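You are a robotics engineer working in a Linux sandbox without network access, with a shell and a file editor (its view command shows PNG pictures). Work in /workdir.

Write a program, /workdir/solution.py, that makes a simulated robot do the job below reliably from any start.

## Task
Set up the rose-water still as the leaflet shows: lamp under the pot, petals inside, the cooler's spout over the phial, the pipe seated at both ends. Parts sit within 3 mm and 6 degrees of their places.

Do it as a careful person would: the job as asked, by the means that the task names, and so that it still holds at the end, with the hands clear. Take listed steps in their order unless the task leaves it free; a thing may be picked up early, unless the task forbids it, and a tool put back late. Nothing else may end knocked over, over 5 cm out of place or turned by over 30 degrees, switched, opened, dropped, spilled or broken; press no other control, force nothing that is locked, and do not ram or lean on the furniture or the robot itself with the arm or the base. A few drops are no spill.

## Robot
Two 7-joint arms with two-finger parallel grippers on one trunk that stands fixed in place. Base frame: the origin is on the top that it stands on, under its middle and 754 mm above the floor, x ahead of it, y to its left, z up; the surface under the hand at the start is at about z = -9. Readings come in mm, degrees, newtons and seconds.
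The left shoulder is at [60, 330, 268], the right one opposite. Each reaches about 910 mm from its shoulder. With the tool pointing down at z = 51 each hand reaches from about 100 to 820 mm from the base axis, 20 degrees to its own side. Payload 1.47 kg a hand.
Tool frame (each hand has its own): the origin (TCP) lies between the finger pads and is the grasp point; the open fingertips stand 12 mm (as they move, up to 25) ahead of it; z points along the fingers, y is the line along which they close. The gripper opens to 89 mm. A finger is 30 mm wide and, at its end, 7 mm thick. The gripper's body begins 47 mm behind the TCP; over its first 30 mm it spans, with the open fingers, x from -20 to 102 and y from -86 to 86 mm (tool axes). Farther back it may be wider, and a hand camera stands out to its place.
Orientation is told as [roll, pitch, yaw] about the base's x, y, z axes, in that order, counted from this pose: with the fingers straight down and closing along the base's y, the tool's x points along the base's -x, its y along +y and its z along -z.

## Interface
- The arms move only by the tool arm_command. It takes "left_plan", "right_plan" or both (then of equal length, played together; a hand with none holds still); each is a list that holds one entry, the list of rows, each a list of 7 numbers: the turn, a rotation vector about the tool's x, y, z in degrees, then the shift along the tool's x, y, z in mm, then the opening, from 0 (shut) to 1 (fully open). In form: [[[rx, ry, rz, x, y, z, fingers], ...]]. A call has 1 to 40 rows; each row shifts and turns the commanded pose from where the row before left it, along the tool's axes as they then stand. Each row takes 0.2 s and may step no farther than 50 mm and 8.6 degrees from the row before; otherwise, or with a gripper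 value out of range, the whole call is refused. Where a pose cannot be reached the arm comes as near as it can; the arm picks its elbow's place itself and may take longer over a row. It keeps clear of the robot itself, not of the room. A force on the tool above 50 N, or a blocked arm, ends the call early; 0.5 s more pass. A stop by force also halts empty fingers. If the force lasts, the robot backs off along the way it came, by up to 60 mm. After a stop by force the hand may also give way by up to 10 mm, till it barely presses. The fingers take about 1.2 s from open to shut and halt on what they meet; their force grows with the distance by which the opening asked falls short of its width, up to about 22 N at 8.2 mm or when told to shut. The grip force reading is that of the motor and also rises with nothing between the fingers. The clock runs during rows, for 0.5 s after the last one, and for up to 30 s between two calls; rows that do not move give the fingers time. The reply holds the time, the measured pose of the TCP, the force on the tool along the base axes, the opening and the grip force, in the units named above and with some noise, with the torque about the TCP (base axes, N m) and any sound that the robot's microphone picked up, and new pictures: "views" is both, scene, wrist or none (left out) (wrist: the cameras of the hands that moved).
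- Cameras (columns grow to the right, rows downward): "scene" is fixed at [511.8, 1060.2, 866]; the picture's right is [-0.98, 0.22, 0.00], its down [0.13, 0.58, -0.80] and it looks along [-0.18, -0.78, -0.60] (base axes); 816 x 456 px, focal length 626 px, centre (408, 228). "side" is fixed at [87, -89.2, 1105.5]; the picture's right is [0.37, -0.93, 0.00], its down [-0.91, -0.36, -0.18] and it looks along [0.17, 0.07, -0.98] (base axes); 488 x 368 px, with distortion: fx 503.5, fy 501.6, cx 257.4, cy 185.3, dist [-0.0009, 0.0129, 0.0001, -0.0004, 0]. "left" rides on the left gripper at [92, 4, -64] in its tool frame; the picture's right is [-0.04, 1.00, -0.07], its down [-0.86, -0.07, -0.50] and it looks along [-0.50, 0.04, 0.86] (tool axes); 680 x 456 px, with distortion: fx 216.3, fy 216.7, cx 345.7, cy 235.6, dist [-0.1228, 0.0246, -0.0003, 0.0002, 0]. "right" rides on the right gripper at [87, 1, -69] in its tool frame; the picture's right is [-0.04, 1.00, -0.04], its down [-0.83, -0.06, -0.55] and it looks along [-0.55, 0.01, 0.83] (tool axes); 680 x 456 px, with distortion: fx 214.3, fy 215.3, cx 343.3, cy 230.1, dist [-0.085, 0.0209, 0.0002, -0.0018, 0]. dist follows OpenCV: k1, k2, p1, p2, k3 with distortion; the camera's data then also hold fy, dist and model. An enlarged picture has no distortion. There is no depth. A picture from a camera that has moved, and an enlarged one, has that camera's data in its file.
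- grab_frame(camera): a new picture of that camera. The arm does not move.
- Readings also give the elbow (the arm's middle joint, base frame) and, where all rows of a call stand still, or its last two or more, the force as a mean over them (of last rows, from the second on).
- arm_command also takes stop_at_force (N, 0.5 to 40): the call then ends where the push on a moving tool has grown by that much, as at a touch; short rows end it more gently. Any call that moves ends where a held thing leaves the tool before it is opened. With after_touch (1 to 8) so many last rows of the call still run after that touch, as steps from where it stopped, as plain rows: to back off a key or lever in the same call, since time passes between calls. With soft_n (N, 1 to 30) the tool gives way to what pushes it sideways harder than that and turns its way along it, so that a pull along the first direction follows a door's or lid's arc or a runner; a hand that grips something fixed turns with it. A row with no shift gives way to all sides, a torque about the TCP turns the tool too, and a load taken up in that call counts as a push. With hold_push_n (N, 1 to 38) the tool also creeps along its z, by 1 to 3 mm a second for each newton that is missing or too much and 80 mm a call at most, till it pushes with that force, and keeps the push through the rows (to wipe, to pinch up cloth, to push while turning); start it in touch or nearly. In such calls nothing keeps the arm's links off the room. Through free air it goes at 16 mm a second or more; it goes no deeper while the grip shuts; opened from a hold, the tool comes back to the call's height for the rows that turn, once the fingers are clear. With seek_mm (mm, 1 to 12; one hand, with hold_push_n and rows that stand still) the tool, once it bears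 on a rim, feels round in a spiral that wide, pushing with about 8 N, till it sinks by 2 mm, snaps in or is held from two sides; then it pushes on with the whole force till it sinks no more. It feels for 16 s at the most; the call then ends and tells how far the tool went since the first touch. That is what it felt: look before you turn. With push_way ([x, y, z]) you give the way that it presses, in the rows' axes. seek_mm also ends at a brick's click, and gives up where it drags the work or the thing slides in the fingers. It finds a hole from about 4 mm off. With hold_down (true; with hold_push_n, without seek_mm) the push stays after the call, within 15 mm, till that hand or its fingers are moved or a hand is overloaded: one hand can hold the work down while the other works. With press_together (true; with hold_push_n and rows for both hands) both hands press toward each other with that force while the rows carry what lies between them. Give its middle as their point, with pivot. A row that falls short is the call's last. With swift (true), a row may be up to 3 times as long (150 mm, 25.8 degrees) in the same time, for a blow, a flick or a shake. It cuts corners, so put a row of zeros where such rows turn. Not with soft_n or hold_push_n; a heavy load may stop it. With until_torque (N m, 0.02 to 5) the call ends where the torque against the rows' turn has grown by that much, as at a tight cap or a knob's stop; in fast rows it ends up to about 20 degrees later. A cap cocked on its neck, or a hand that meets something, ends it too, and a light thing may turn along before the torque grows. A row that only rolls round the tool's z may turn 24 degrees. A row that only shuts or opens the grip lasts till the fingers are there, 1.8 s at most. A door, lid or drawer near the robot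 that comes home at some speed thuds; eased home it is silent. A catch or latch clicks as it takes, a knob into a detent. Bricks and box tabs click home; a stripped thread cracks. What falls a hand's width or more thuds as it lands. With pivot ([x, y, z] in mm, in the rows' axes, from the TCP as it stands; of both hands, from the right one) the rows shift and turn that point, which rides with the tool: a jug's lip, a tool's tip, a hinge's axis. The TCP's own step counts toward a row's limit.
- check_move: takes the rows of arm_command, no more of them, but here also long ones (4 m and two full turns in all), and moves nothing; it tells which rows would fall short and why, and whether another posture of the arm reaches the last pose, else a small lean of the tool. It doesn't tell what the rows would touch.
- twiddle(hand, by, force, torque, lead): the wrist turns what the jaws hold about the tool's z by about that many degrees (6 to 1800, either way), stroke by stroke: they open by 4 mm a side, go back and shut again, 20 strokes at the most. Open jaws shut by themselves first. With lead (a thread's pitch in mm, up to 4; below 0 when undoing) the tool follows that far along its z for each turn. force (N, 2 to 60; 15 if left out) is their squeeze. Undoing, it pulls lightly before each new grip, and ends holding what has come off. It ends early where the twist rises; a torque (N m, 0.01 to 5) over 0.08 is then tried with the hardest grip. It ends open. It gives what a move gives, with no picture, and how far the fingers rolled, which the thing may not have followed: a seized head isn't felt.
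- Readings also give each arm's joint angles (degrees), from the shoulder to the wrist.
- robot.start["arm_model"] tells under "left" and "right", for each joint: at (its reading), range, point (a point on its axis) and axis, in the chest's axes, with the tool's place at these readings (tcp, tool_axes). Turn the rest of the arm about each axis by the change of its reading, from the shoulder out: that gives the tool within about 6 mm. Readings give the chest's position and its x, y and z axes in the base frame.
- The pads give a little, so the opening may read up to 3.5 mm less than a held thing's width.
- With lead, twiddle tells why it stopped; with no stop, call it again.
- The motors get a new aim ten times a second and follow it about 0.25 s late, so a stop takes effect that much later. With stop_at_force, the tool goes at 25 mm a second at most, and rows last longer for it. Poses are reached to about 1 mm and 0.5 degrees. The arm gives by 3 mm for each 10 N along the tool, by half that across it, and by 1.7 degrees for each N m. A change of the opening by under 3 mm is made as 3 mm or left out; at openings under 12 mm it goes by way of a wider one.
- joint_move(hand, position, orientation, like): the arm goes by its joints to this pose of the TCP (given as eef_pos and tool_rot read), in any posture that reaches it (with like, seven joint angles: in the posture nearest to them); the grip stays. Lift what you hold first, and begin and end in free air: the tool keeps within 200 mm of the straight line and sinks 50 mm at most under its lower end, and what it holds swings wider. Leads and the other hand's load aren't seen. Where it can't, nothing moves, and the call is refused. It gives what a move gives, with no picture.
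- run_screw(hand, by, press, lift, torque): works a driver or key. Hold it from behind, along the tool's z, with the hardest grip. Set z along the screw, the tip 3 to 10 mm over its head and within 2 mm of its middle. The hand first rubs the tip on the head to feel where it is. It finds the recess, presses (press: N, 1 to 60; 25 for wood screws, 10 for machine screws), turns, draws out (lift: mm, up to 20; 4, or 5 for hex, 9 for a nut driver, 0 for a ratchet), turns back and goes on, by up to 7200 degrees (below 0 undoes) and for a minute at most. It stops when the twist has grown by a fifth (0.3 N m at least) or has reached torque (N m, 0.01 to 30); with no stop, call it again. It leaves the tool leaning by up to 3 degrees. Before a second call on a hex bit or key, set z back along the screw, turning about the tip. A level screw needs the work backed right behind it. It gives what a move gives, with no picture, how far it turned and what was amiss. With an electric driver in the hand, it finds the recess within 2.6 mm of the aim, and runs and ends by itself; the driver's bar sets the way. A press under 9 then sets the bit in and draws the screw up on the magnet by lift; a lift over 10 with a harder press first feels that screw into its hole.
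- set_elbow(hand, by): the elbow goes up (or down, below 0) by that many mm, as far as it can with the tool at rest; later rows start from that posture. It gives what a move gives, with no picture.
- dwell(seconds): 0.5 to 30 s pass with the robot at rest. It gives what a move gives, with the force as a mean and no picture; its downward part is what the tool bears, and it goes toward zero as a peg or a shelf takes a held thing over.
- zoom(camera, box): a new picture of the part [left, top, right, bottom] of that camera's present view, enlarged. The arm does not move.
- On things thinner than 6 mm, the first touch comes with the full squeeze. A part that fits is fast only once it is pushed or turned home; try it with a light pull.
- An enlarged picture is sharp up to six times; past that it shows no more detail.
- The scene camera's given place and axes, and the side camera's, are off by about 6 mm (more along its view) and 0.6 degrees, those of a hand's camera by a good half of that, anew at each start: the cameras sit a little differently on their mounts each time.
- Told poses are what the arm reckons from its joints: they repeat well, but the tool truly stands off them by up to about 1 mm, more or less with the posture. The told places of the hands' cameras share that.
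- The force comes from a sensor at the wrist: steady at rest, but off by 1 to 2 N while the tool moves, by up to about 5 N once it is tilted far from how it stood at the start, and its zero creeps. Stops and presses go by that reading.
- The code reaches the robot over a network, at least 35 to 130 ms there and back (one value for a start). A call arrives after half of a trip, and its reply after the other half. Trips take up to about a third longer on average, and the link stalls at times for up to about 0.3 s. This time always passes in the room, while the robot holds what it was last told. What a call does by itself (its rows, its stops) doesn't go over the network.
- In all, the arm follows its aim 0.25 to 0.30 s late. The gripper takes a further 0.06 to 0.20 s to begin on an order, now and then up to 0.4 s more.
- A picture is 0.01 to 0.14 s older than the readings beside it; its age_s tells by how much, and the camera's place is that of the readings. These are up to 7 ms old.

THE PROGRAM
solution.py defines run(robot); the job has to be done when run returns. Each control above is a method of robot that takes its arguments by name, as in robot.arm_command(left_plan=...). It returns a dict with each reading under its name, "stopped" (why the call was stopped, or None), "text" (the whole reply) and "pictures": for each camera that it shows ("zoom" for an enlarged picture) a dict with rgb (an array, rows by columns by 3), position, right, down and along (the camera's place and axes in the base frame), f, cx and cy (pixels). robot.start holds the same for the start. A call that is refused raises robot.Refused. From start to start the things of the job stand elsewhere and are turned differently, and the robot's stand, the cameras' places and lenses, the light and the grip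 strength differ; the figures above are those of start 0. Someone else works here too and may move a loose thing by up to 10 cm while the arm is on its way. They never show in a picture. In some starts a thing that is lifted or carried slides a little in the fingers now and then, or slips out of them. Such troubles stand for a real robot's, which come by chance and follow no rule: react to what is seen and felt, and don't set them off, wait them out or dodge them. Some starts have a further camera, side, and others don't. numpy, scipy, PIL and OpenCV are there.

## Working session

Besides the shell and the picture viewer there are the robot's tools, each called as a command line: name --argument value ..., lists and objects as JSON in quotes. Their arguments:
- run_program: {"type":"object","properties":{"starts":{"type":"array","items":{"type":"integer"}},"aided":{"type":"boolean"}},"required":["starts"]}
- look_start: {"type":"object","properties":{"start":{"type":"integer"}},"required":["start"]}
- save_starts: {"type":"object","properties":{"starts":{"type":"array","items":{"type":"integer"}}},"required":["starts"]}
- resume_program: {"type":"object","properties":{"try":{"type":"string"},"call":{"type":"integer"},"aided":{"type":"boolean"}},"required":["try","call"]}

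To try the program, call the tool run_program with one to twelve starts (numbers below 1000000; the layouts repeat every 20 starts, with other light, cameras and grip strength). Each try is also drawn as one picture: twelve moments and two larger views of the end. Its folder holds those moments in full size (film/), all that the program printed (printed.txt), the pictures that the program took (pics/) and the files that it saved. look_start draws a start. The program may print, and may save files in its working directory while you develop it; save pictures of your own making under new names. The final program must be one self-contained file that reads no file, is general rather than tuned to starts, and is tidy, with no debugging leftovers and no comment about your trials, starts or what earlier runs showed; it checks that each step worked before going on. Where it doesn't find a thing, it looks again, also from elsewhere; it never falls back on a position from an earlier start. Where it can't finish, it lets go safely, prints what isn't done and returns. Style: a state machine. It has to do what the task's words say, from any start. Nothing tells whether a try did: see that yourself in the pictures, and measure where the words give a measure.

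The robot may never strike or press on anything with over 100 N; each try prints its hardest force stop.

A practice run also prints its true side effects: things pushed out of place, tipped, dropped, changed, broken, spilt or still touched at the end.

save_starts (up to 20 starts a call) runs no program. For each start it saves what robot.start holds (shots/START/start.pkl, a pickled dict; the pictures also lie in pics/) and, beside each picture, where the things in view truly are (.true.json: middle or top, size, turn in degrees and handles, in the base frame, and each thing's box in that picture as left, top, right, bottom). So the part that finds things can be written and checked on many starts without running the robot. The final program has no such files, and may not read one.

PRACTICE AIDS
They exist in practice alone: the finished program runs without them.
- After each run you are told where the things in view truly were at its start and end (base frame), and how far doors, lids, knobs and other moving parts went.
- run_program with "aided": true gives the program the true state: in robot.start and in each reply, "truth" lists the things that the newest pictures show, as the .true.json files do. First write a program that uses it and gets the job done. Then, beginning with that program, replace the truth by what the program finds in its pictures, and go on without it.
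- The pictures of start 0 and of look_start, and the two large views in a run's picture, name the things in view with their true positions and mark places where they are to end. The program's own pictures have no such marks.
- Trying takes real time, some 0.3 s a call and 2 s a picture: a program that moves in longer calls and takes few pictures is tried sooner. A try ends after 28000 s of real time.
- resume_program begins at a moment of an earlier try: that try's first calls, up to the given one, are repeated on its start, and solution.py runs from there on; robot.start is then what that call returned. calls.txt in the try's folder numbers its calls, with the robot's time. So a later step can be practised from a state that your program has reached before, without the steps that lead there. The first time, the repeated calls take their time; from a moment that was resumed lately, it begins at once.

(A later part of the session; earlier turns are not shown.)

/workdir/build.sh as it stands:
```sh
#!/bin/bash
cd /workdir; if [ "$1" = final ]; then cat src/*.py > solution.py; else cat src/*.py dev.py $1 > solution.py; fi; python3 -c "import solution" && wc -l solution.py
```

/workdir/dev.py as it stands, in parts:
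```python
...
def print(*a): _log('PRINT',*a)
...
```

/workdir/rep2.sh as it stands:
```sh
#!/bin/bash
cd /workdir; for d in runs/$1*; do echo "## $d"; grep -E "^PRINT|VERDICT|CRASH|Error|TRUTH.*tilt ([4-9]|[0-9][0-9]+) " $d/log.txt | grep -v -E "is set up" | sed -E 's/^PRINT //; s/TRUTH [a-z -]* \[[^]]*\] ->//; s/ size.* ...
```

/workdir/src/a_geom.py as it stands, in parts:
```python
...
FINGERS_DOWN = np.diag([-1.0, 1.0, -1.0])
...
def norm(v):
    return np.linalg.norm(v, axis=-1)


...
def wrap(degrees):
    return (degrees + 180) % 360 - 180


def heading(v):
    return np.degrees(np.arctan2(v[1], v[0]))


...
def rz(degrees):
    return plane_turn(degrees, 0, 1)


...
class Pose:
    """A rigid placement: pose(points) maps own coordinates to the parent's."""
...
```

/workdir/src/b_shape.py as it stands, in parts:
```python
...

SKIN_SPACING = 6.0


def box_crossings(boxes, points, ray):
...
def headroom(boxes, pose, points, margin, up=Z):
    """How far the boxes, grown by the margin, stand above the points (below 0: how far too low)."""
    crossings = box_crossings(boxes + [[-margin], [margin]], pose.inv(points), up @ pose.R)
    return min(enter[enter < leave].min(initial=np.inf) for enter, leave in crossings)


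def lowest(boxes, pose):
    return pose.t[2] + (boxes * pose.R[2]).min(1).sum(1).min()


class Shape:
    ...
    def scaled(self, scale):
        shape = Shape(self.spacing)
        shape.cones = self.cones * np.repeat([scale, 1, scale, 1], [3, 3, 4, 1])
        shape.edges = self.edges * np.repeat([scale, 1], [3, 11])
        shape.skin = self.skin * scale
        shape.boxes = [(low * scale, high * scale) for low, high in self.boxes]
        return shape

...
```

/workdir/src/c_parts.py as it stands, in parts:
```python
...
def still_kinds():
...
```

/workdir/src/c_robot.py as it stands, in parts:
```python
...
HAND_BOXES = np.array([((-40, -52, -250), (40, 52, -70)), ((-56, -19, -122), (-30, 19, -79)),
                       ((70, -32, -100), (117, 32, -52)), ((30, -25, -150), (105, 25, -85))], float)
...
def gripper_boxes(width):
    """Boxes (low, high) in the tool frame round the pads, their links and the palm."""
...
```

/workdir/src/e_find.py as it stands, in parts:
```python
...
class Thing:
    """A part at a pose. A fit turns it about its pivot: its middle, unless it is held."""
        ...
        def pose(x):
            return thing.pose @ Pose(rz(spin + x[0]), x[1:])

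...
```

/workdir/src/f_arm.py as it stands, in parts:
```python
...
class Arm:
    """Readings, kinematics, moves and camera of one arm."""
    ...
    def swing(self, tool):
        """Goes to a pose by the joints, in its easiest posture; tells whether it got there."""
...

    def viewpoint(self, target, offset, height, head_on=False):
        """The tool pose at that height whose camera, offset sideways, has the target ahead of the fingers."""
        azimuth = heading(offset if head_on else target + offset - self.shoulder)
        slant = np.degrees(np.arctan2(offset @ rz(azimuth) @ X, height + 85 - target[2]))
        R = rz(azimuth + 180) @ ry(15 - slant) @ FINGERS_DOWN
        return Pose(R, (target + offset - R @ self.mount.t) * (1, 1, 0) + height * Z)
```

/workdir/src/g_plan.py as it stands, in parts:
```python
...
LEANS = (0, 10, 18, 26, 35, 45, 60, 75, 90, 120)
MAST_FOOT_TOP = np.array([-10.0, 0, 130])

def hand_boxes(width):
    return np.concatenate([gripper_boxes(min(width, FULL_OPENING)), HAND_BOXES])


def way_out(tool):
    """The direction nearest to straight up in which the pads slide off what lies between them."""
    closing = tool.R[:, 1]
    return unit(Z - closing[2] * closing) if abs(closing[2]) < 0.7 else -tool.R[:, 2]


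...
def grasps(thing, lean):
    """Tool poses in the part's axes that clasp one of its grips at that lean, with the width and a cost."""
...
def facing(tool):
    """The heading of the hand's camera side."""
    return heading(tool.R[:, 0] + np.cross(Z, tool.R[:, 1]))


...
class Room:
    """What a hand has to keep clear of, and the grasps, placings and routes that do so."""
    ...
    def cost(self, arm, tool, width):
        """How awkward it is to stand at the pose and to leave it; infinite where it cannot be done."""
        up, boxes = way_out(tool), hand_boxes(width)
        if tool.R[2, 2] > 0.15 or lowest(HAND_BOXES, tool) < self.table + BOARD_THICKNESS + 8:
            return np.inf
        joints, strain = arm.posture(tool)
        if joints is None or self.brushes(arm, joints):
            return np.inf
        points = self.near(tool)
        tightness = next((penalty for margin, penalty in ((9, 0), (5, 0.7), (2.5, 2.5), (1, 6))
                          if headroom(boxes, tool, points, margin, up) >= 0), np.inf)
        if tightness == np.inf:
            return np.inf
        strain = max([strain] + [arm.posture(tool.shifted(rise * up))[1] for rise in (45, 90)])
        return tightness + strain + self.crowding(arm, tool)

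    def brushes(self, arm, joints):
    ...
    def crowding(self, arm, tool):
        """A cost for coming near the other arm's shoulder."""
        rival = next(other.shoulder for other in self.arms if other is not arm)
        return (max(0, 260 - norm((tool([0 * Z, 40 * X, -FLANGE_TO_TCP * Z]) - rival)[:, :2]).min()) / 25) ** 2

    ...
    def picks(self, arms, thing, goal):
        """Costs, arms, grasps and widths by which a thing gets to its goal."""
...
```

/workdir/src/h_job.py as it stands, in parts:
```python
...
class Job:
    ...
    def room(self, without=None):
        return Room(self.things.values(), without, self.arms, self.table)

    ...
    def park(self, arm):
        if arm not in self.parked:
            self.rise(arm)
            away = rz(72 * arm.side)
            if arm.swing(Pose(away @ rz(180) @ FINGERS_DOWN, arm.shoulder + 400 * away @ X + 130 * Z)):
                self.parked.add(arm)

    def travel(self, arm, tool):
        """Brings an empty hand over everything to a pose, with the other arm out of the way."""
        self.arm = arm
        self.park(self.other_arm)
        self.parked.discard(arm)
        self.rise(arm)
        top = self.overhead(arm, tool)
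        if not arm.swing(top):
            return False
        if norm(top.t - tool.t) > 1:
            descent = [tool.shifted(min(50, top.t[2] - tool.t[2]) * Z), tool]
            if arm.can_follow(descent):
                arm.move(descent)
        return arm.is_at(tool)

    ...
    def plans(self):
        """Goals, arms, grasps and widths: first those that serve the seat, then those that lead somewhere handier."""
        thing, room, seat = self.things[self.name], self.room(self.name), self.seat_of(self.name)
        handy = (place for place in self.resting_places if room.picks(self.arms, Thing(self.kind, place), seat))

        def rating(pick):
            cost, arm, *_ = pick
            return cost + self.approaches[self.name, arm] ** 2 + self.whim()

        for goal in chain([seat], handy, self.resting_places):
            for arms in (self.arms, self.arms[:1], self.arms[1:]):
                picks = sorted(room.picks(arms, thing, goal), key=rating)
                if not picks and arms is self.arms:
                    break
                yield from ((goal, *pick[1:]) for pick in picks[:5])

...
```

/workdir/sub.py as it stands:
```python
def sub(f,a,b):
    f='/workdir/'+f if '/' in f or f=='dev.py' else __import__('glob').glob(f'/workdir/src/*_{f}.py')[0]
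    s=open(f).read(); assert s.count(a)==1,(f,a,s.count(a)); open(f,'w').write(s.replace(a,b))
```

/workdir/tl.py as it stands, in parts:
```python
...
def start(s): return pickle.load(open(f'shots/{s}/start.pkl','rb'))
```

```bash
cd /workdir && cat > w/fix3.py <<'E'
import sys; sys.path.insert(0,'/workdir')
from sub import sub
sub('plan','''        return tightness + strain + self.crowding(arm, tool)
''','''        from_column = norm((tool(gripper_boxes(width)) - arm.shoulder)[..., :2]).min()
        return tightness + strain + self.crowding(arm, tool) + (max(0, COLUMN_ROOM - from_column) / 10) ** 2
''')
sub('plan','''MAST_FOOT_TOP =''','''COLUMN_ROOM = 110.0       # round the axis of an arm's base, where the robot begins to hold its gripper back
MAST_FOOT_TOP =''')
sub('arm','''    def viewpoint(self''','''    def aloft(self, outward):
        """A pose high over everything, turned so many degrees from straight ahead to the arm's own side."""
        away = rz(outward * self.side)
        return Pose(away @ rz(180) @ FINGERS_DOWN, self.shoulder + 400 * away @ X + 130 * Z)

    def viewpoint(self''')
sub('job','''            away = rz(72 * arm.side)
            if arm.swing(Pose(away @ rz(180) @ FINGERS_DOWN, arm.shoulder + 400 * away @ X + 130 * Z)):
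''','''            if arm.swing(arm.aloft(72)):
''')
sub('job','''        if not arm.swing(top):
''','''        if not (arm.swing(top) or arm.swing(arm.aloft(-20)) and arm.swing(top)):
''')
sub('job','''        handy = (place for place in self.resting_places if room.picks(self.arms, Thing(self.kind, place), seat))
''','''        handy = (place for place in self.resting_places if room.picks(self.arms, Thing(self.kind, place), seat))
        offered = set()
''')
sub('job','''        for goal in chain([seat], handy''','''        def is_new(pick):
            _, arm, grasp, width = pick
            count = len(offered)
            offered.add((arm, grasp.R.tobytes(), grasp.t.tobytes()))
            return len(offered) > count

        for goal in chain([seat], handy''')
sub('job','''_, arm, grasp, width = pick
            count''','''_, arm, grasp, _ = pick
            count''')
sub('job','''for pick in picks[:5])''','''for pick in islice(filter(is_new, picks), 5))''')
E
python3 w/fix3.py && ./build.sh && cat > w/base2.py <<'E'
import sys,re,glob,pickle,itertools,time; sys.path.insert(0,'/workdir')
import numpy as np
exec(''.join(open(f).read() for f in sorted(glob.glob('/workdir/src/*.py'))))
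class Rb: start=pickle.load(open('/workdir/shots/16/start.pkl','rb'))
A=[Arm(Rb,n) for n in ('left','right')]; K={k.name:k.scaled(.97) for k in still_kinds()}
T=[Thing(K['stand'],Pose(rz(4),(297,35,-4.5))),Thing(K['pot'],Pose(t=(321,441,4))),Thing(K['basket'],Pose(t=(291,313,4))),Thing(K['dome'],Pose(t=(344,216,4)))]
for p in ((168,363,4),(142,424,1),(200,380,4)):
  lamp=Thing(K['lamp'],Pose(t=p)); room=Room(T+[lamp],'lamp',A,-4.5)
  for goal in (T[0].pose@Pose(t=K['lamp'].seat),Pose(t=(220,200,0))):
    print(p,goal.t.round())
    for c,arm,g,w in sorted(room.picks(A,lamp,goal),key=lambda p:p[0])[:4]:
        tool=lamp.pose@g; P=np.vstack([list(itertools.product(*b.T)) for b in gripper_boxes(w+16)])
        print('  ',arm.name,round(c,1),round(w),'facing',round(wrap(facing(tool)-heading(tool.t-arm.shoulder))),'lean',round(180-tool.tilt),'r',round(norm((tool(P)-arm.shoulder)[:,:2]).min()),round(norm((tool(gripper_boxes(w+16))-arm.shoulder)[...,:2]).min()))
E
OMP_NUM_THREADS=1 python3 w/base2.py
```

```text
1902 solution.py
(168, 363, 4) [215.  29.  14.]
   left 16.1 17 facing 43 lean 26 r 79 91
   left 16.7 17 facing -17 lean 26 r 84 102
   left 17.6 17 facing 42 lean 35 r 80 98
   left 20.4 17 facing 57 lean 35 r 77 90
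(168, 363, 4) [220. 200.   0.]
   left 11.6 17 facing 42 lean 35 r 80 98
   left 13.6 17 facing 43 lean 26 r 79 91
   left 14.2 17 facing -17 lean 26 r 84 102
   left 14.4 17 facing 57 lean 35 r 77 90
(142, 424, 1) [215.  29.  14.]
   left 8.8 17 facing -4 lean 26 r 101 118
   left 8.9 17 facing 11 lean 26 r 98 115
   left 9.3 17 facing 26 lean 26 r 93 109
   left 10.7 17 facing 41 lean 26 r 91 104
(142, 424, 1) [220. 200.   0.]
   left 6.3 17 facing -4 lean 26 r 101 118
   left 6.4 17 facing 11 lean 26 r 98 115
   left 6.8 17 facing 26 lean 26 r 93 109
   left 8.2 17 facing 41 lean 26 r 91 104
(200, 380, 4) [215.  29.  14.]
   left 8.2 17 facing 114 lean 10 r 85 102
   left 9.3 17 facing 55 lean 26 r 103 117
   left 9.7 17 facing -63 lean 10 r 79 96
   left 10.6 17 facing -35 lean 26 r 115 134
(200, 380, 4) [220. 200.   0.]
   left 6.8 17 facing 55 lean 26 r 103 117
   left 8.1 17 facing -35 lean 26 r 115 134
   left 8.9 17 facing -35 lean 18 r 113 129
   left 9.1 47 facing 56 lean 26 r 97 111
```

```bash
cd /workdir && cat > w/fix4.py <<'E'
import sys; sys.path.insert(0,'/workdir')
from sub import sub
sub('shape','''def lowest(boxes, pose):
    return pose.t[2] + (boxes * pose.R[2]).min(1).sum(1).min()
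''','''def corners(boxes):
    return np.where(OCTANTS[:, None], boxes[:, 0], boxes[:, 1]).reshape(-1, 3)


def lowest(boxes, pose):
    return pose(corners(boxes))[:, 2].min()
''')
sub('shape','''SKIN_SPACING = 6.0
''','''SKIN_SPACING = 6.0
OCTANTS = np.array(list(product((False, True), repeat=3)))
''')
sub('plan','norm((tool(gripper_boxes(width)) - arm.shoulder)[..., :2])','norm((tool(corners(gripper_boxes(width))) - arm.shoulder)[:, :2])')
sub('plan','COLUMN_ROOM = 110.0','COLUMN_ROOM = 105.0')
sub('plan','from_column) / 10)','from_column) / 8)')
sub('job','''        def is_new(pick):
            _, arm, grasp, _ = pick
            count = len(offered)
            offered.add((arm, grasp.R.tobytes(), grasp.t.tobytes()))
            return len(offered) > count
''','''        def fresh(picks):
            for _, arm, grasp, width in picks:
                key = (arm, *grasp.R.flat, *grasp.t)
                if key not in offered:
                    offered.add(key)
                    yield arm, grasp, width
''')
sub('job','''((goal, *pick[1:]) for pick in islice(filter(is_new, picks), 5))''','''((goal, *pick) for pick in islice(fresh(picks), 5))''')
E
python3 w/fix4.py && ./build.sh && OMP_NUM_THREADS=1 python3 w/base2.py | head -10 | cut -c1-44
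```

```text
1908 solution.py
(168, 363, 4) [215.  29.  14.]
   left 22.7 17 facing -17 lean 26 r 84 102
   left 23.3 17 facing 43 lean 26 r 79 91
   left 26.0 17 facing 42 lean 35 r 80 98
   left 28.8 17 facing 57 lean 35 r 77 90
(168, 363, 4) [220. 200.   0.]
   left 19.4 17 facing 178 lean 45 r 93 93
   left 20.0 17 facing 42 lean 35 r 80 98
   left 20.2 17 facing -17 lean 26 r 84 102
   left 20.5 17 facing -168 lean 45 r 90 90
```

resume_program --try "029_start8816" --call 193 --aided true

```text
start 8816: the program ran to its end; ended at 1012 s after 483 calls; force stops 0; side effects: none; picture: runs/033_start8816/film.png
truly, at the start (base frame, mm): still stand middle [297.0, 35.0, 42.0], turned 4.0 degrees; spirit lamp middle [142.0, 424.0, 20.0], turned 158.0 degrees; blue phial middle [302.0, -337.0, 35.0], turned -31.0 degrees; copper still pot middle [321.0, 441.0, 54.0], turned 76.0 degrees; petal basket middle [273.0, 322.0, 36.0], turned -34.0 degrees; onion dome middle [344.0, 216.0, 37.0], turned -146.0 degrees; coil cooler middle [356.0, -172.0, 61.0], turned 45.0 degrees; swan-neck pipe middle [457.0, -272.0, 38.0], turned -80.0 degrees; pipe board middle [371.0, -287.0, 14.0], turned -80.0 degrees; still leaflet middle [596.0, 52.0, 119.0], turned -86.0 degrees; pot board middle [305.0, 326.0, 0.0], turned -85.0 degrees; small yellow t-shirt middle [556.0, 409.0, 28.0], its own corners (two of the hem, then the upper outer ends) [[635.0, 420.0, -2.0], [563.0, 406.0, -2.0], [499.0, 503.0, -3.0], [617.0, 337.0, -3.0]], the middle of its top edge [471.0, 425.0, 1.0], 20% lying open
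truly, at the end (base frame, mm): still stand middle [297.0, 35.0, 42.0], turned 4.0 degrees; spirit lamp middle [215.0, 29.0, 32.0], turned 39.0 degrees; blue phial middle [404.0, 42.0, 45.0], turned 3.0 degrees; copper still pot middle [215.0, 29.0, 105.0], turned -10.0 degrees; petal basket middle [216.0, 28.0, 142.0], turned -86.0 degrees; onion dome middle [216.0, 29.0, 176.0], turned 170.0 degrees; coil cooler middle [363.0, 39.0, 138.0], turned 4.0 degrees; swan-neck pipe middle [281.0, 33.0, 216.0], turned 4.0 degrees
```

```bash
cd /workdir && ./rep2.sh 033 30 130; grep -E "^==" runs/033_start8816/log.txt | head -18 | tr '\n' ';' | sed 's/== //g; s/ real=[0-9]*//g'; grep -c "cannot follow" runs/033_start8816/log.txt
```

```text
## runs/033_start8816
pipe: it does not seem to sit in its place
VERDICT lamp:0.2/0 phial:1.4/0 pot:0.7/1 basket:1.5/1 dome:1.1/1 cooler:0.7/0 pipe:1.2/0 OK t=1012.3
PREPARE stand t=0;SURVEY stand t=376.2;CHOOSE stand t=423.2;LOCATE lamp t=423.2;APPROACH lamp t=454.9;GRASP lamp t=555.3;SET_ASIDE lamp t=563.4;PUT_DOWN lamp t=585.7;INSPECT lamp t=595.8;CHOOSE lamp t=604.8;LOCATE lamp t=604.8;APPROACH lamp t=611.5;GRASP lamp t=621.9;CARRY lamp t=630.2;SEAT lamp t=637.7;CHECK lamp t=650.1;CHOOSE lamp t=650.1;LOCATE phial t=650.1;7
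```

run_program --starts '[300,302,303,305,306,308,309,310,312,313,316,317]' --aided true

```text
start 300: the program ran to its end; ended at 616 s after 408 calls; force stops 0; side effects: none; picture: runs/034_start300/film.png
truly, at the start (base frame, mm): still stand middle [229.0, -32.0, 36.0], turned 23.0 degrees; spirit lamp middle [215.0, 384.0, 13.0], turned -113.0 degrees; blue phial middle [186.0, -383.0, 25.0], turned 62.0 degrees; copper still pot middle [430.0, 298.0, 48.0], turned 5.0 degrees; petal basket middle [299.0, 215.0, 30.0], turned -140.0 degrees; onion dome middle [373.0, 179.0, 31.0], turned -57.0 degrees; coil cooler middle [283.0, -237.0, 54.0], turned 145.0 degrees; swan-neck pipe middle [421.0, -333.0, 32.0], turned -91.0 degrees; pipe board middle [336.0, -331.0, 8.0], turned -91.0 degrees; still leaflet middle [618.0, -35.0, 114.0], turned -89.0 degrees; pot board middle [357.0, 254.0, -5.0], turned -93.0 degrees
truly, at the end (base frame, mm): still stand middle [229.0, -32.0, 36.0], turned 23.0 degrees; spirit lamp middle [156.0, -63.0, 26.0], turned 136.0 degrees; blue phial middle [326.0, 9.0, 39.0], turned 115.0 degrees; copper still pot middle [155.0, -63.0, 97.0], turned -31.0 degrees; petal basket middle [154.0, -63.0, 134.0], turned 126.0 degrees; onion dome middle [154.0, -62.0, 167.0], turned -109.0 degrees; coil cooler middle [289.0, -6.0, 130.0], turned 22.0 degrees; swan-neck pipe middle [213.0, -37.0, 206.0], turned 23.0 degrees

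start 302: the program ran to its end; ended at 818 s after 520 calls; force stops 0; side effects: none; picture: runs/034_start302/film.png
truly, at the start (base frame, mm): still stand middle [278.0, -35.0, 41.0], turned -174.0 degrees; spirit lamp middle [183.0, 429.0, 22.0], turned 109.0 degrees; blue phial middle [226.0, -277.0, 34.0], turned 113.0 degrees; copper still pot middle [308.0, 490.0, 49.0], turned 12.0 degrees; petal basket middle [234.0, 340.0, 35.0], turned 40.0 degrees; onion dome middle [322.0, 352.0, 36.0], turned -110.0 degrees; coil cooler middle [347.0, -149.0, 59.0], turned 106.0 degrees; swan-neck pipe middle [429.0, -221.0, 37.0], turned -87.0 degrees; still leaflet middle [583.0, 85.0, 119.0], turned -89.0 degrees; pipe board middle [345.0, -226.0, 13.0], turned -87.0 degrees; pot board middle [291.0, 351.0, 0.0], turned -86.0 degrees; small yellow t-shirt middle [548.0, 465.0, 28.0], its own corners (two of the hem, then the upper outer ends) [[626.0, 475.0, -2.0], [555.0, 462.0, -2.0], [491.0, 560.0, -3.0], [608.0, 392.0, -3.0]], the middle of its top edge [462.0, 481.0, 1.0], 20% lying open
truly, at the end (base frame, mm): still stand middle [278.0, -35.0, 41.0], turned -174.0 degrees; spirit lamp middle [357.0, -27.0, 32.0], turned -1.0 degrees; blue phial middle [174.0, -45.0, 44.0], turned 122.0 degrees; copper still pot middle [357.0, -27.0, 102.0], turned -117.0 degrees; petal basket middle [415.0, 201.0, 14.0], turned 85.0 degrees; onion dome middle [322.0, 352.0, 36.0], turned -110.0 degrees; coil cooler middle [347.0, -149.0, 59.0], turned 106.0 degrees; swan-neck pipe middle [429.0, -221.0, 37.0], turned -87.0 degrees

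start 303: the program ran to its end; ended at 552 s after 363 calls; force stops 0; side effects: none; picture: runs/034_start303/film.png
truly, at the start (base frame, mm): still stand middle [236.0, 65.0, 40.0], turned 166.0 degrees; spirit lamp middle [272.0, 514.0, 21.0], turned 85.0 degrees; blue phial middle [303.0, -277.0, 34.0], turned -158.0 degrees; copper still pot middle [379.0, 545.0, 50.0], turned -99.0 degrees; petal basket middle [293.0, 316.0, 35.0], turned -156.0 degrees; onion dome middle [342.0, 335.0, 36.0], turned -131.0 degrees; coil cooler middle [330.0, -179.0, 59.0], turned -65.0 degrees; swan-neck pipe middle [414.0, -182.0, 37.0], turned -84.0 degrees; pipe board middle [327.0, -191.0, 12.0], turned -84.0 degrees; still leaflet middle [587.0, 92.0, 121.0], turned -93.0 degrees; pot board middle [304.0, 420.0, -2.0], turned -91.0 degrees
truly, at the end (base frame, mm): still stand middle [236.0, 65.0, 40.0], turned 166.0 degrees; spirit lamp middle [316.0, 46.0, 31.0], turned -51.0 degrees; blue phial middle [130.0, 92.0, 43.0], turned -172.0 degrees; copper still pot middle [316.0, 46.0, 104.0], turned 113.0 degrees; petal basket middle [317.0, 45.0, 142.0], turned 161.0 degrees; onion dome middle [316.0, 45.0, 176.0], turned -175.0 degrees; coil cooler middle [171.0, 82.0, 138.0], turned 165.0 degrees; swan-neck pipe middle [252.0, 61.0, 216.0], turned 166.0 degrees

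start 305: the program ran to its end; ended at 531 s after 367 calls; force stops 0; side effects: none; picture: runs/034_start305/film.png
truly, at the start (base frame, mm): still stand middle [321.0, 4.0, 37.0], turned 156.0 degrees; spirit lamp middle [219.0, 417.0, 19.0], turned -142.0 degrees; blue phial middle [303.0, -307.0, 31.0], turned 60.0 degrees; copper still pot middle [440.0, 415.0, 50.0], turned 90.0 degrees; petal basket middle [246.0, 295.0, 32.0], turned -144.0 degrees; onion dome middle [362.0, 282.0, 33.0], turned -11.0 degrees; coil cooler middle [332.0, -204.0, 56.0], turned -26.0 degrees; swan-neck pipe middle [398.0, -238.0, 34.0], turned -98.0 degrees; pipe board middle [314.0, -226.0, 10.0], turned -98.0 degrees; still leaflet middle [613.0, 38.0, 116.0], turned -90.0 degrees
truly, at the end (base frame, mm): still stand middle [321.0, 4.0, 37.0], turned 156.0 degrees; spirit lamp middle [394.0, -29.0, 28.0], turned 133.0 degrees; blue phial middle [226.0, 48.0, 40.0], turned -174.0 degrees; copper still pot middle [394.0, -29.0, 99.0], turned 21.0 degrees; petal basket middle [394.0, -29.0, 135.0], turned 177.0 degrees; onion dome middle [394.0, -29.0, 168.0], turned -50.0 degrees; coil cooler middle [263.0, 31.0, 131.0], turned 156.0 degrees; swan-neck pipe middle [336.0, -2.0, 207.0], turned 156.0 degrees

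start 306: the program ran to its end; ended at 682 s after 437 calls; force stops 0; side effects: none; picture: runs/034_start306/film.png
truly, at the start (base frame, mm): still stand middle [214.0, 130.0, 42.0], turned 89.0 degrees; spirit lamp middle [214.0, 504.0, 24.0], turned 81.0 degrees; blue phial middle [215.0, -335.0, 15.0], turned 180.0 degrees; copper still pot middle [372.0, 530.0, 55.0], turned 156.0 degrees; petal basket middle [210.0, 386.0, 37.0], turned 96.0 degrees; onion dome middle [303.0, 345.0, 38.0], turned 110.0 degrees; coil cooler middle [284.0, -96.0, 62.0], turned 157.0 degrees; swan-neck pipe middle [406.0, -160.0, 39.0], turned -83.0 degrees; still leaflet middle [588.0, 202.0, 121.0], turned -86.0 degrees; pot board middle [275.0, 436.0, 0.0], turned -79.0 degrees; pipe board middle [318.0, -171.0, 14.0], turned -83.0 degrees; small yellow t-shirt middle [541.0, 518.0, 28.0], its own corners (two of the hem, then the upper outer ends) [[620.0, 529.0, -3.0], [548.0, 515.0, -3.0], [485.0, 613.0, -3.0], [601.0, 446.0, -3.0]], the middle of its top edge [456.0, 535.0, 1.0], 20% lying open
truly, at the end (base frame, mm): still stand middle [214.0, 130.0, 42.0], turned 89.0 degrees; spirit lamp middle [214.0, 46.0, 33.0], turned -38.0 degrees; blue phial middle [215.0, 239.0, 45.0], turned 146.0 degrees; copper still pot middle [214.0, 47.0, 106.0], turned 71.0 degrees; petal basket middle [212.0, 48.0, 144.0], turned 11.0 degrees; onion dome middle [212.0, 46.0, 178.0], turned 49.0 degrees; coil cooler middle [215.0, 197.0, 140.0], turned 91.0 degrees; swan-neck pipe middle [214.0, 112.0, 219.0], turned 88.0 degrees

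start 308: the program ran to its end; ended at 521 s after 360 calls; force stops 0; side effects: none; picture: runs/034_start308/film.png
truly, at the start (base frame, mm): still stand middle [272.0, 41.0, 46.0], turned -128.0 degrees; spirit lamp middle [232.0, 412.0, 28.0], turned 128.0 degrees; blue phial middle [242.0, -404.0, 32.0], turned 121.0 degrees; copper still pot middle [352.0, 400.0, 59.0], turned -152.0 degrees; petal basket middle [248.0, 310.0, 41.0], turned -145.0 degrees; onion dome middle [342.0, 265.0, 42.0], turned 88.0 degrees; coil cooler middle [277.0, -225.0, 65.0], turned 114.0 degrees; swan-neck pipe middle [358.0, -250.0, 42.0], turned -89.0 degrees; still leaflet middle [572.0, 64.0, 132.0], turned -95.0 degrees; pipe board middle [271.0, -252.0, 18.0], turned -89.0 degrees; small yellow t-shirt middle [587.0, 393.0, 32.0], its own corners (two of the hem, then the upper outer ends) [[666.0, 393.0, 1.0], [593.0, 389.0, 1.0], [544.0, 495.0, 1.0], [637.0, 313.0, 1.0]], the middle of its top edge [505.0, 421.0, 5.0], 20% lying open; pot board middle [316.0, 342.0, 4.0], turned -87.0 degrees
truly, at the end (base frame, mm): still stand middle [272.0, 41.0, 46.0], turned -128.0 degrees; spirit lamp middle [324.0, 106.0, 36.0], turned 15.0 degrees; blue phial middle [205.0, -44.0, 49.0], turned -143.0 degrees; copper still pot middle [323.0, 106.0, 109.0], turned 155.0 degrees; petal basket middle [324.0, 106.0, 147.0], turned -165.0 degrees; onion dome middle [322.0, 107.0, 181.0], turned 50.0 degrees; coil cooler middle [232.0, -11.0, 142.0], turned -129.0 degrees; swan-neck pipe middle [282.0, 55.0, 221.0], turned -127.0 degrees

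start 309: the program ran to its end; ended at 730 s after 515 calls; force stops 0; side effects: none; picture: runs/034_start309/film.png
truly, at the start (base frame, mm): still stand middle [260.0, -180.0, 43.0], turned 6.0 degrees; spirit lamp middle [172.0, 136.0, 25.0], turned -112.0 degrees; blue phial middle [264.0, -567.0, 29.0], turned -68.0 degrees; copper still pot middle [281.0, 273.0, 56.0], turned -70.0 degrees; petal basket middle [229.0, 73.0, 38.0], turned -9.0 degrees; onion dome middle [317.0, 143.0, 39.0], turned 95.0 degrees; coil cooler middle [326.0, -377.0, 61.0], turned -107.0 degrees; swan-neck pipe middle [441.0, -422.0, 39.0], turned -87.0 degrees; still leaflet middle [592.0, -91.0, 130.0], turned -85.0 degrees; pipe board middle [355.0, -426.0, 15.0], turned -87.0 degrees; small yellow t-shirt middle [535.0, 277.0, 30.0], its own corners (two of the hem, then the upper outer ends) [[613.0, 290.0, -1.0], [543.0, 274.0, -1.0], [475.0, 369.0, -1.0], [598.0, 207.0, -1.0]], the middle of its top edge [450.0, 290.0, 3.0], 20% lying open; pot board middle [272.0, 180.0, 2.0], turned -78.0 degrees
truly, at the end (base frame, mm): still stand middle [260.0, -180.0, 43.0], turned 6.0 degrees; spirit lamp middle [179.0, -189.0, 34.0], turned -65.0 degrees; blue phial middle [365.0, -170.0, 46.0], turned -86.0 degrees; copper still pot middle [179.0, -188.0, 105.0], turned -80.0 degrees; petal basket middle [179.0, -188.0, 142.0], turned -18.0 degrees; onion dome middle [180.0, -188.0, 175.0], turned 84.0 degrees; coil cooler middle [325.0, -174.0, 137.0], turned 5.0 degrees; swan-neck pipe middle [244.0, -181.0, 214.0], turned 6.0 degrees

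start 310: the program ran to its end; ended at 588 s after 385 calls; force stops 0; side effects: none; picture: runs/034_start310/film.png
truly, at the start (base frame, mm): still stand middle [362.0, 17.0, 44.0], turned 106.0 degrees; spirit lamp middle [259.0, 412.0, 26.0], turned 52.0 degrees; blue phial middle [202.0, -344.0, 37.0], turned 176.0 degrees; copper still pot middle [407.0, 404.0, 56.0], turned -80.0 degrees; petal basket middle [242.0, 301.0, 38.0], turned 76.0 degrees; onion dome middle [359.0, 282.0, 39.0], turned 106.0 degrees; coil cooler middle [284.0, -205.0, 62.0], turned -87.0 degrees; swan-neck pipe middle [382.0, -277.0, 40.0], turned -92.0 degrees; still leaflet middle [584.0, -31.0, 124.0], turned -96.0 degrees; pot board middle [342.0, 337.0, 3.0], turned -97.0 degrees; small yellow t-shirt middle [600.0, 374.0, 31.0], its own corners (two of the hem, then the upper outer ends) [[679.0, 374.0, 1.0], [606.0, 370.0, 1.0], [556.0, 476.0, 0.0], [650.0, 294.0, 0.0]], the middle of its top edge [517.0, 402.0, 4.0], 20% lying open; pipe board middle [297.0, -275.0, 16.0], turned -92.0 degrees
truly, at the end (base frame, mm): still stand middle [362.0, 17.0, 44.0], turned 106.0 degrees; spirit lamp middle [383.0, -61.0, 34.0], turned -22.0 degrees; blue phial middle [332.0, 118.0, 47.0], turned -63.0 degrees; copper still pot middle [384.0, -60.0, 105.0], turned -139.0 degrees; petal basket middle [384.0, -60.0, 141.0], turned 32.0 degrees; onion dome middle [382.0, -60.0, 174.0], turned 62.0 degrees; coil cooler middle [344.0, 79.0, 137.0], turned 107.0 degrees; swan-neck pipe middle [365.0, 1.0, 213.0], turned 105.0 degrees

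start 312: the program ran to its end; ended at 694 s after 436 calls; force stops 0; side effects: none; picture: runs/034_start312/film.png
truly, at the start (base frame, mm): still stand middle [255.0, -40.0, 43.0], turned -92.0 degrees; spirit lamp middle [175.0, 280.0, 25.0], turned 151.0 degrees; blue phial middle [249.0, -403.0, 37.0], turned -56.0 degrees; copper still pot middle [368.0, 361.0, 55.0], turned 127.0 degrees; petal basket middle [262.0, 261.0, 38.0], turned -108.0 degrees; onion dome middle [326.0, 255.0, 39.0], turned 85.0 degrees; coil cooler middle [317.0, -244.0, 61.0], turned 173.0 degrees; swan-neck pipe middle [417.0, -282.0, 40.0], turned -81.0 degrees; still leaflet middle [591.0, 55.0, 125.0], turned -82.0 degrees; pipe board middle [334.0, -295.0, 16.0], turned -81.0 degrees; pot board middle [307.0, 299.0, 3.0], turned -83.0 degrees
truly, at the end (base frame, mm): still stand middle [255.0, -40.0, 43.0], turned -92.0 degrees; spirit lamp middle [257.0, 39.0, 34.0], turned 164.0 degrees; blue phial middle [252.0, -142.0, 46.0], turned 47.0 degrees; copper still pot middle [257.0, 39.0, 103.0], turned 65.0 degrees; petal basket middle [258.0, 39.0, 139.0], turned -139.0 degrees; onion dome middle [257.0, 39.0, 172.0], turned 61.0 degrees; coil cooler middle [254.0, -102.0, 135.0], turned -91.0 degrees; swan-neck pipe middle [255.0, -23.0, 210.0], turned -92.0 degrees

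start 313: the program ran to its end; ended at 539 s after 385 calls; force stops 0; side effects: none; picture: runs/034_start313/film.png
truly, at the start (base frame, mm): still stand middle [243.0, -17.0, 41.0], turned -118.0 degrees; spirit lamp middle [186.0, 346.0, 21.0], turned -32.0 degrees; blue phial middle [286.0, -433.0, 34.0], turned -60.0 degrees; copper still pot middle [325.0, 325.0, 53.0], turned -51.0 degrees; petal basket middle [212.0, 161.0, 30.0], turned -144.0 degrees; onion dome middle [300.0, 224.0, 35.0], turned -7.0 degrees; coil cooler middle [330.0, -249.0, 59.0], turned 37.0 degrees; swan-neck pipe middle [431.0, -307.0, 37.0], turned -79.0 degrees; still leaflet middle [591.0, 14.0, 127.0], turned -81.0 degrees; pipe board middle [347.0, -324.0, 12.0], turned -79.0 degrees
truly, at the end (base frame, mm): still stand middle [243.0, -17.0, 41.0], turned -118.0 degrees; spirit lamp middle [282.0, 55.0, 31.0], turned -120.0 degrees; blue phial middle [191.0, -112.0, 43.0], turned 17.0 degrees; copper still pot middle [281.0, 55.0, 103.0], turned -110.0 degrees; petal basket middle [281.0, 56.0, 140.0], turned -93.0 degrees; onion dome middle [281.0, 54.0, 174.0], turned -36.0 degrees; coil cooler middle [212.0, -75.0, 136.0], turned -119.0 degrees; swan-neck pipe middle [250.0, -3.0, 213.0], turned -118.0 degrees

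start 316: the program ran to its end; ended at 584 s after 399 calls; force stops 0; side effects: none; picture: runs/034_start316/film.png
truly, at the start (base frame, mm): still stand middle [297.0, 35.0, 42.0], turned 4.0 degrees; spirit lamp middle [142.0, 424.0, 20.0], turned 158.0 degrees; blue phial middle [302.0, -337.0, 35.0], turned -31.0 degrees; copper still pot middle [321.0, 441.0, 54.0], turned 76.0 degrees; petal basket middle [273.0, 322.0, 36.0], turned -34.0 degrees; onion dome middle [344.0, 216.0, 37.0], turned -146.0 degrees; coil cooler middle [356.0, -172.0, 61.0], turned 45.0 degrees; swan-neck pipe middle [457.0, -272.0, 38.0], turned -80.0 degrees; still leaflet middle [596.0, 52.0, 119.0], turned -86.0 degrees; pipe board middle [371.0, -287.0, 14.0], turned -80.0 degrees; pot board middle [305.0, 326.0, 0.0], turned -85.0 degrees; small yellow t-shirt middle [556.0, 409.0, 28.0], its own corners (two of the hem, then the upper outer ends) [[635.0, 420.0, -2.0], [563.0, 406.0, -2.0], [499.0, 503.0, -3.0], [617.0, 337.0, -3.0]], the middle of its top edge [471.0, 425.0, 1.0], 20% lying open
truly, at the end (base frame, mm): still stand middle [297.0, 35.0, 42.0], turned 4.0 degrees; spirit lamp middle [215.0, 28.0, 32.0], turned 42.0 degrees; blue phial middle [404.0, 42.0, 45.0], turned -33.0 degrees; copper still pot middle [215.0, 28.0, 105.0], turned -25.0 degrees; petal basket middle [215.0, 28.0, 142.0], turned -104.0 degrees; onion dome middle [216.0, 28.0, 176.0], turned 174.0 degrees; coil cooler middle [363.0, 39.0, 138.0], turned 3.0 degrees; swan-neck pipe middle [281.0, 33.0, 216.0], turned 4.0 degrees

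start 317: the program ran to its end; ended at 544 s after 371 calls; force stops 0; side effects: none; picture: runs/034_start317/film.png
truly, at the start (base frame, mm): still stand middle [257.0, -91.0, 42.0], turned 163.0 degrees; spirit lamp middle [301.0, 290.0, 22.0], turned -82.0 degrees; blue phial middle [231.0, -434.0, 35.0], turned 68.0 degrees; copper still pot middle [392.0, 346.0, 54.0], turned -78.0 degrees; petal basket middle [237.0, 192.0, 35.0], turned 8.0 degrees; onion dome middle [335.0, 207.0, 36.0], turned -179.0 degrees; coil cooler middle [333.0, -317.0, 61.0], turned -153.0 degrees; swan-neck pipe middle [427.0, -335.0, 38.0], turned -78.0 degrees; still leaflet middle [595.0, 16.0, 124.0], turned -86.0 degrees; pipe board middle [341.0, -354.0, 13.0], turned -78.0 degrees; pot board middle [330.0, 249.0, -1.0], turned -92.0 degrees
truly, at the end (base frame, mm): still stand middle [257.0, -91.0, 42.0], turned 163.0 degrees; spirit lamp middle [337.0, -115.0, 32.0], turned -129.0 degrees; blue phial middle [152.0, -60.0, 45.0], turned 82.0 degrees; copper still pot middle [337.0, -115.0, 106.0], turned -140.0 degrees; petal basket middle [338.0, -116.0, 144.0], turned -25.0 degrees; onion dome middle [338.0, -115.0, 178.0], turned 133.0 degrees; coil cooler middle [193.0, -70.0, 140.0], turned 162.0 degrees; swan-neck pipe middle [274.0, -96.0, 219.0], turned 163.0 degrees
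```

```bash
cd /workdir && ./rep2.sh 034 14 130
```

```text
## runs/034_start300
basket: no longer where last seen: basket
VERDICT lamp:1.2/0 phial:1/0 pot:0.2/1 basket:0.8/1 dome:1.4/1 cooler:1/1 pipe:1.6/0 OK t=616.2
## runs/034_start302
basket: no longer where last seen: basket
basket: the move was stopped in row 17 (left hand): the held thing left the tool; the commanded pose is now the measured one
   [264, 134, 14] yaw 100 tilt 115
basket: it is no longer where it was
   [340, 156, 14] yaw 73 tilt 115
   [417, 185, 14] yaw 83 tilt 115
   [353, 158, 14] yaw 75 tilt 115
   [418, 213, 14] yaw 87 tilt 115
   [354, 155, 14] yaw 75 tilt 115
   [415, 201, 14] yaw 85 tilt 115
Not done, not in place: basket, dome, cooler, pipe.
VERDICT lamp:1.1/0 phial:1/0 pot:0.7/1 basket:266.2/115 dome:404.1/0 cooler:187.1/80 pipe:288.6/87 BAD t=817.6
## runs/034_start303
VERDICT lamp:1.5/0 phial:1.9/0 pot:1.3/1 basket:1.3/1 dome:1.7/1 cooler:1.9/2 pipe:0.7/1 OK t=551.8
## runs/034_start305
VERDICT lamp:0.9/0 phial:1.3/0 pot:1.4/0 basket:0.7/0 dome:1.3/0 cooler:1/0 pipe:1.1/0 OK t=531.2
## runs/034_start306
phial: the move was stopped in row 17 (right hand): the held thing left the tool; the commanded pose is now the measured one
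   [233, -404, 15] yaw -55 tilt 90
VERDICT lamp:1.7/0 phial:0.7/0 pot:1.1/1 basket:2/1 dome:2.2/1 cooler:1.2/1 pipe:1.5/2 OK t=681.4
## runs/034_start308
VERDICT lamp:0.9/0 phial:0.8/0 pot:0.6/1 basket:1.1/1 dome:2.2/1 cooler:1.3/1 pipe:1/1 OK t=521.3
## runs/034_start309
phial: the move was stopped in row 9 (right hand): the held thing left the tool; the commanded pose is now the measured one
   [289, -583, 17] yaw 3 tilt 90
phial: it is no longer where it was
cooler: it does not seem to sit in its place
pipe: it does not seem to sit in its place
VERDICT lamp:1.8/0 phial:1.1/0 pot:1/0 basket:1/0 dome:1/0 cooler:0.4/0 pipe:0.8/1 OK t=729.6
## runs/034_start310
pot: it does not seem to sit in its place
VERDICT lamp:2/0 phial:1/0 pot:0.9/2 basket:0.6/2 dome:2.4/2 cooler:0.4/1 pipe:1.7/1 OK t=587.8
## runs/034_start312
dome: no longer where last seen: dome
VERDICT lamp:1/0 phial:1.6/0 pot:0.9/1 basket:0.9/1 dome:1.7/1 cooler:1.6/1 pipe:1.3/0 OK t=693.6
## runs/034_start313
VERDICT lamp:0.6/0 phial:1.5/0 pot:0.7/0 basket:1.5/0 dome:1.3/0 cooler:0.3/1 pipe:1.2/0 OK t=539.2
## runs/034_start316
phial: no longer where last seen: phial
VERDICT lamp:0.6/0 phial:1.8/0 pot:0.9/1 basket:0.6/1 dome:1.2/1 cooler:1.2/1 pipe:1.1/0 OK t=583.8
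## runs/034_start317
VERDICT lamp:0.5/0 phial:1.2/0 pot:0.7/0 basket:1.3/0 dome:1.1/0 cooler:1.5/1 pipe:0.5/0 OK t=544.4
```

```bash
cd /workdir && awk '/it is no longer where it was/{c++} c>=1' runs/034_start302/log.txt > w/l302.txt; grep -E "^==" w/l302.txt | cut -d' ' -f2 | grep -v -E "CHOOSE|INSPECT" | tr '\n' ' '; echo; awk '/== APPROACH/{c++} c==2' w/l302.txt | awk '/== INSPECT/{exit} {print}' | cut -c1-160 | head -24
```

```text
RECOVER SURVEY LOCATE APPROACH GRASP SET_ASIDE PUT_DOWN LOCATE APPROACH GRASP SET_ASIDE PUT_DOWN LOCATE APPROACH GRASP SET_ASIDE PUT_DOWN LOCATE APPROACH GRASP SET_ASIDE PUT_DOWN LOCATE APPROACH GRASP SET_ASIDE PUT_DOWN LOCATE APPROACH GRASP SET_ASIDE PUT_DOWN FINISH 
== APPROACH basket t=536.9 real=1013
  follow r 2 -> [423.8 112.8 245.9] err [ 0.   0.  -0.1] 0.0d w 27.6 F [-0.2 -0.1 -0.2] 
  swing r [315. 172. 245.]  [64. 17. -3. 93.  6. 70. 92.]
  follow r 2 -> [314.7 171.5 100.9] err [ 0.02 -0.24 -0.47] 0.4d w 27.6 F [ 0.  -0.3  0. ] 
== GRASP basket t=551.8 real=1032
  fit#108 basket 1 q 0.78 dx [-1.2   0.26 -1.7   0.05  0.18 -0.16]  at [362.04 140.57  22.12] tilt 114.6 
  fit#109 dome 1 q 0.66 dx [-1.1   2.84 -3.    0.19  0.19  0.02]  at [321.14 355.49  -1.9 ] tilt 0.5 
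  fit#110 basket 1 q 0.91 dx [-0.99  0.21 -0.89 -0.13 -0.13 -0.  ]  at [362.25 140.59  23.06] tilt 115.0 
  follow r 2 -> [312.7 172.1  20.9] err [-0.99  0.14  0.48] 0.1d w 27.6 F [-0.1 -0.2  0. ] 
  fit#111 basket 1 q 0.95 dx [-0.5  -0.07  0.33  0.62  0.88 -0.14]  at [361.83 140.39  22.99] tilt 113.9 
  follow r 2 -> [312.9 172.   21. ] err [-0.41  0.09 -0.43] 0.1d w 27.6 F [ 0.2 -0.3  0.1] 
  follow r 2 -> [313.  171.9  22.4] err [-0.17 -0.04  1.12] 0.1d w 12.1 F [-0.1 -0.5  0.4] 
  follow r 1 -> [312.9 172.2  47.3] err [-0.1  0.3 -0.1] 0.0d w 12.1 F [ 0.  -0.5 -0.3] 
  fit#112 basket 1 q 0.95 dx [ 0.01  0.09 -0.04 -0.05 -0.18 -0.15]  at [57.81 -0.15 -6.62] tilt 60.2 
  fit#113 basket 1 q 0.96 dx [ 0.    0.07 -0.06 -0.33 -0.21 -0.03]  at [57.81 -0.16 -6.61] tilt 60.2 
== SET_ASIDE basket t=561.5 real=1044
  follow r 8 -> [388.1 196.   69.5] err [-0.6   0.18 -0.41] 0.2d w 12.1 F [-0.2 -0.3 -0.1] 
== PUT_DOWN basket t=564.4 real=1048
  follow r 1 -> [388.3 196.   44.5] err [ 0.2   0.   -0.43] 0.0d w 12.1 F [-0.2 -0.3 -0.2] 
  follow r 1 -> [388.1 196.4  21.9] err [0.   0.4  4.97] 0.0d w 12.1 F [0.  0.1 0.2] stopped in row 19 (right hand): the force on the tool changed by as much as
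  follow r 2 -> [388.1 196.4  21.9] err [0. 0. 0.] 0.0d w 20.8 F [-0.1 -0.1 -0.2] 
  TRUTH petal basket [340.0, 156.0, 14.0] -> [417.0, 185.0, 14.0] yaw 83.0 tilt 115 size [47.0, 47.0, 62.0]
  follow r 1 -> [387.9 196.6  42. ] err [-0.17  0.26  0.1 ] 0.0d w 20.8 F [-0.1 -0.1 -0.2] 
  follow r 1 -> [387.9 196.7  86.9] err [ 0.06  0.24 -0.1 ] 0.0d w 20.8 F [-0.2 -0.3  0.1] 
```

```bash
cd /workdir && cat w/tfall.py; cat > w/leans.py <<'E'
import glob
import numpy as np
exec(''.join(open(f).read() for f in sorted(glob.glob('/workdir/src/*.py'))))
for k0 in still_kinds()[2:]:
  for R in k0.lying:
    for s in (.92,.98):
      k=k0.scaled(s); t=Thing(k,Pose(R)); o={}
      for lean in LEANS:
        for g,w,c in grasps(t,lean):
            tool=t.pose@g
            if headroom(hand_boxes(w+16),tool,t.points,.2,way_out(tool))>=0 and lowest(HAND_BOXES,tool)>t.points[:,2].min()+16: o[lean]=o.get(lean,0)+1
      print(k.name,round(t.pose.tilt),s,o)
E
OMP_NUM_THREADS=1 python3 w/leans.py
```

```text
# offline: can a fallen part be brought to its seat? usage: tfall.py part[,part] layouts...
import sys; sys.path.insert(0,'.')
from lib import *
TILT=dict(lamp=[125,125,90],phial=[90],pot=[36,73,112],basket=[76],dome=[110,110,90],cooler=[90],pipe=[90])
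class FV:
    def __init__(s,T):
        g=grid((0,-700),(700,700),2); m=np.zeros(len(g))
        for b in ('pipe board','pot board'):
            if b in T:
                t=T[b]; l=(g-t['centre'])@rz(t['yaw']); m[(abs(l[:,0])<t['size'][0]/2)&(abs(l[:,1])<t['size'][1]/2)]=1
        s.m=m.reshape(351,701); s.colours=(s.m,s.m)
    def lookup(s,p): return np.clip((p[...,0]/2).astype(int),0,350),np.clip(((p[...,1]+700)/2).astype(int),0,700)
    def shows(s,p): return np.ones(len(p),bool)
def scene(s,n):
    arms,K,W,T=true_world(s); st=W['stand'].pose
    J=Job.__new__(Job); J.arms,J.kinds,J.things,J.table,J.name=arms,K,W,st.t[2],n; J.visits=Counter(); J.random=np.random.default_rng(0)
    for m in LEAFLET_ORDER[:LEAFLET_ORDER.index(n)]: W[m]=Thing(K[m],st@Pose(t=K[m].seat))
    return J,FV(T)
def hops(J,V):
    o=''; n=J.name
    for hop in range(4):
        th,room,seat=J.things[n],J.room(n),J.seat_of(n)
        J.resting_places=resting_places(th,J.free_spots(V),J.arms)
        for goal,a,g,w in J.plans(): break
        else: return o+'X',0
        o+=f'{a.name[0]}{angle_between(g.R[:,2],-Z):.0f}'+('w' if w>30 else '')
        if norm(goal.t-seat.t)<1: return o,1
        load=Thing(th.kind,g.inv); tool=room.placings(a,load,w,goal)[0][1]
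        p=tool@load.pose; o+='_' if p.tilt>60 else '^'
        if p.tilt<60: p=Pose(turn_onto(p.R[:,2],Z)@p.R,np.r_[p.t[:2],J.table+4])
        J.things[n]=Thing(th.kind,p)
    return o+'LOOP',0
if __name__=='__main__':
  for n in sys.argv[1].split(','):
    ok=N=0; O=[]; t0=time.time()
    for s in map(int,sys.argv[2:]):
        r=np.random.default_rng(s); J,V=scene(s%20,n); k=J.kind
        if n not in J.things: continue
        a,b=J.things[n].middle,J.seat_of(n).t; tree=cKDTree(np.vstack([J.room(n).things]+[x.shoulder+85*spokes(30) for x in J.arms])[:,:2])
        while 1:
            R=rz(r.uniform(0,360))@(ry(r.choice(TILT[n])) if k.round else k.lying[r.integers(len(k.lying))])
            c=a+(b-a)*r.uniform(0,.9)+r.normal(0,45,3); th=Thing(k,Pose(R)); z=J.table+8*V.m[V.lookup(c)]
            th=Thing(k,Pose(R,np.r_[c[:2]-th.middle[:2],z-th.points[:,2].min()]))
            if tree.query(th.points[:,:2])[0].min()>3 and 100<c[0]<520: break
        J.things[n]=th; o,g=hops(J,V); ok+=g; N+=1
        O.append(f'{s}:{o}'+('' if g else f'@{th.middle[0]:.0f},{th.middle[1]:.0f},t{th.pose.tilt:.0f},h{heading(R[:,2]):.0f}'))
    print(n,f'{ok}/{N} {time.time()-t0:.0f}s',' '.join(O),flush=True)
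lamp 125 0.92 {75: 1, 90: 1, 120: 6}
lamp 125 0.98 {75: 1, 90: 1, 120: 6}
lamp 90 0.92 {35: 1, 45: 1, 60: 4, 75: 12, 90: 12, 120: 6}
lamp 90 0.98 {26: 2, 35: 1, 45: 2, 60: 4, 75: 12, 90: 12, 120: 6}
phial 90 0.92 {35: 1, 45: 1, 60: 2, 75: 8, 90: 12, 120: 6}
phial 90 0.98 {35: 1, 45: 1, 60: 4, 75: 12, 90: 12, 120: 12}
pot 36 0.92 {0: 10, 10: 20, 18: 20, 26: 15, 35: 10, 45: 10, 60: 10, 75: 10, 90: 6}
pot 36 0.98 {0: 10, 10: 20, 18: 20, 26: 18, 35: 10, 45: 10, 60: 10, 75: 10, 90: 8}
pot 73 0.92 {10: 3, 18: 3, 26: 4, 35: 6, 45: 6, 60: 6, 75: 6, 90: 6}
pot 73 0.98 {10: 3, 18: 3, 26: 6, 35: 6, 45: 6, 60: 6, 75: 6, 90: 6}
pot 112 0.92 {60: 3, 75: 3, 90: 6}
pot 112 0.98 {60: 3, 75: 3, 90: 6}
basket 76 0.92 {18: 3, 26: 3, 35: 3, 45: 6, 60: 6, 75: 6, 90: 6, 120: 3}
basket 76 0.98 {18: 3, 26: 3, 35: 3, 45: 6, 60: 6, 75: 6, 90: 6, 120: 3}
basket 115 0.92 {120: 2}
basket 115 0.98 {120: 2}
dome 90 0.92 {26: 2, 35: 4, 45: 4, 60: 12, 75: 12, 90: 12, 120: 12}
dome 90 0.98 {26: 2, 35: 4, 45: 6, 60: 12, 75: 12, 90: 12, 120: 12}
dome 110 0.92 {60: 1, 75: 1, 90: 8, 120: 12}
dome 110 0.98 {60: 1, 75: 3, 90: 8, 120: 12}
dome 122 0.92 {75: 1, 90: 3, 120: 8}
dome 122 0.98 {60: 3, 75: 3, 90: 3, 120: 12}
cooler 90 0.92 {26: 2, 35: 4, 45: 4, 60: 12, 75: 12, 90: 12, 120: 6}
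cooler 90 0.98 {26: 2, 35: 4, 45: 6, 60: 12, 75: 12, 90: 12, 120: 6}
cooler 90 0.92 {26: 2, 35: 4, 45: 4, 60: 12, 75: 12, 90: 10}
cooler 90 0.98 {26: 2, 35: 4, 45: 6, 60: 12, 75: 12, 90: 6}
cooler 90 0.92 {26: 2, 35: 4, 45: 4, 60: 12, 75: 12, 90: 12, 120: 6}
cooler 90 0.98 {26: 2, 35: 4, 45: 6, 60: 12, 75: 12, 90: 12, 120: 6}
pipe 90 0.92 {0: 4, 10: 4, 18: 6}
pipe 90 0.98 {0: 6, 10: 4, 18: 6}
pipe 90 0.92 {0: 4, 10: 4, 18: 6}
pipe 90 0.98 {0: 6, 10: 4, 18: 6}
```

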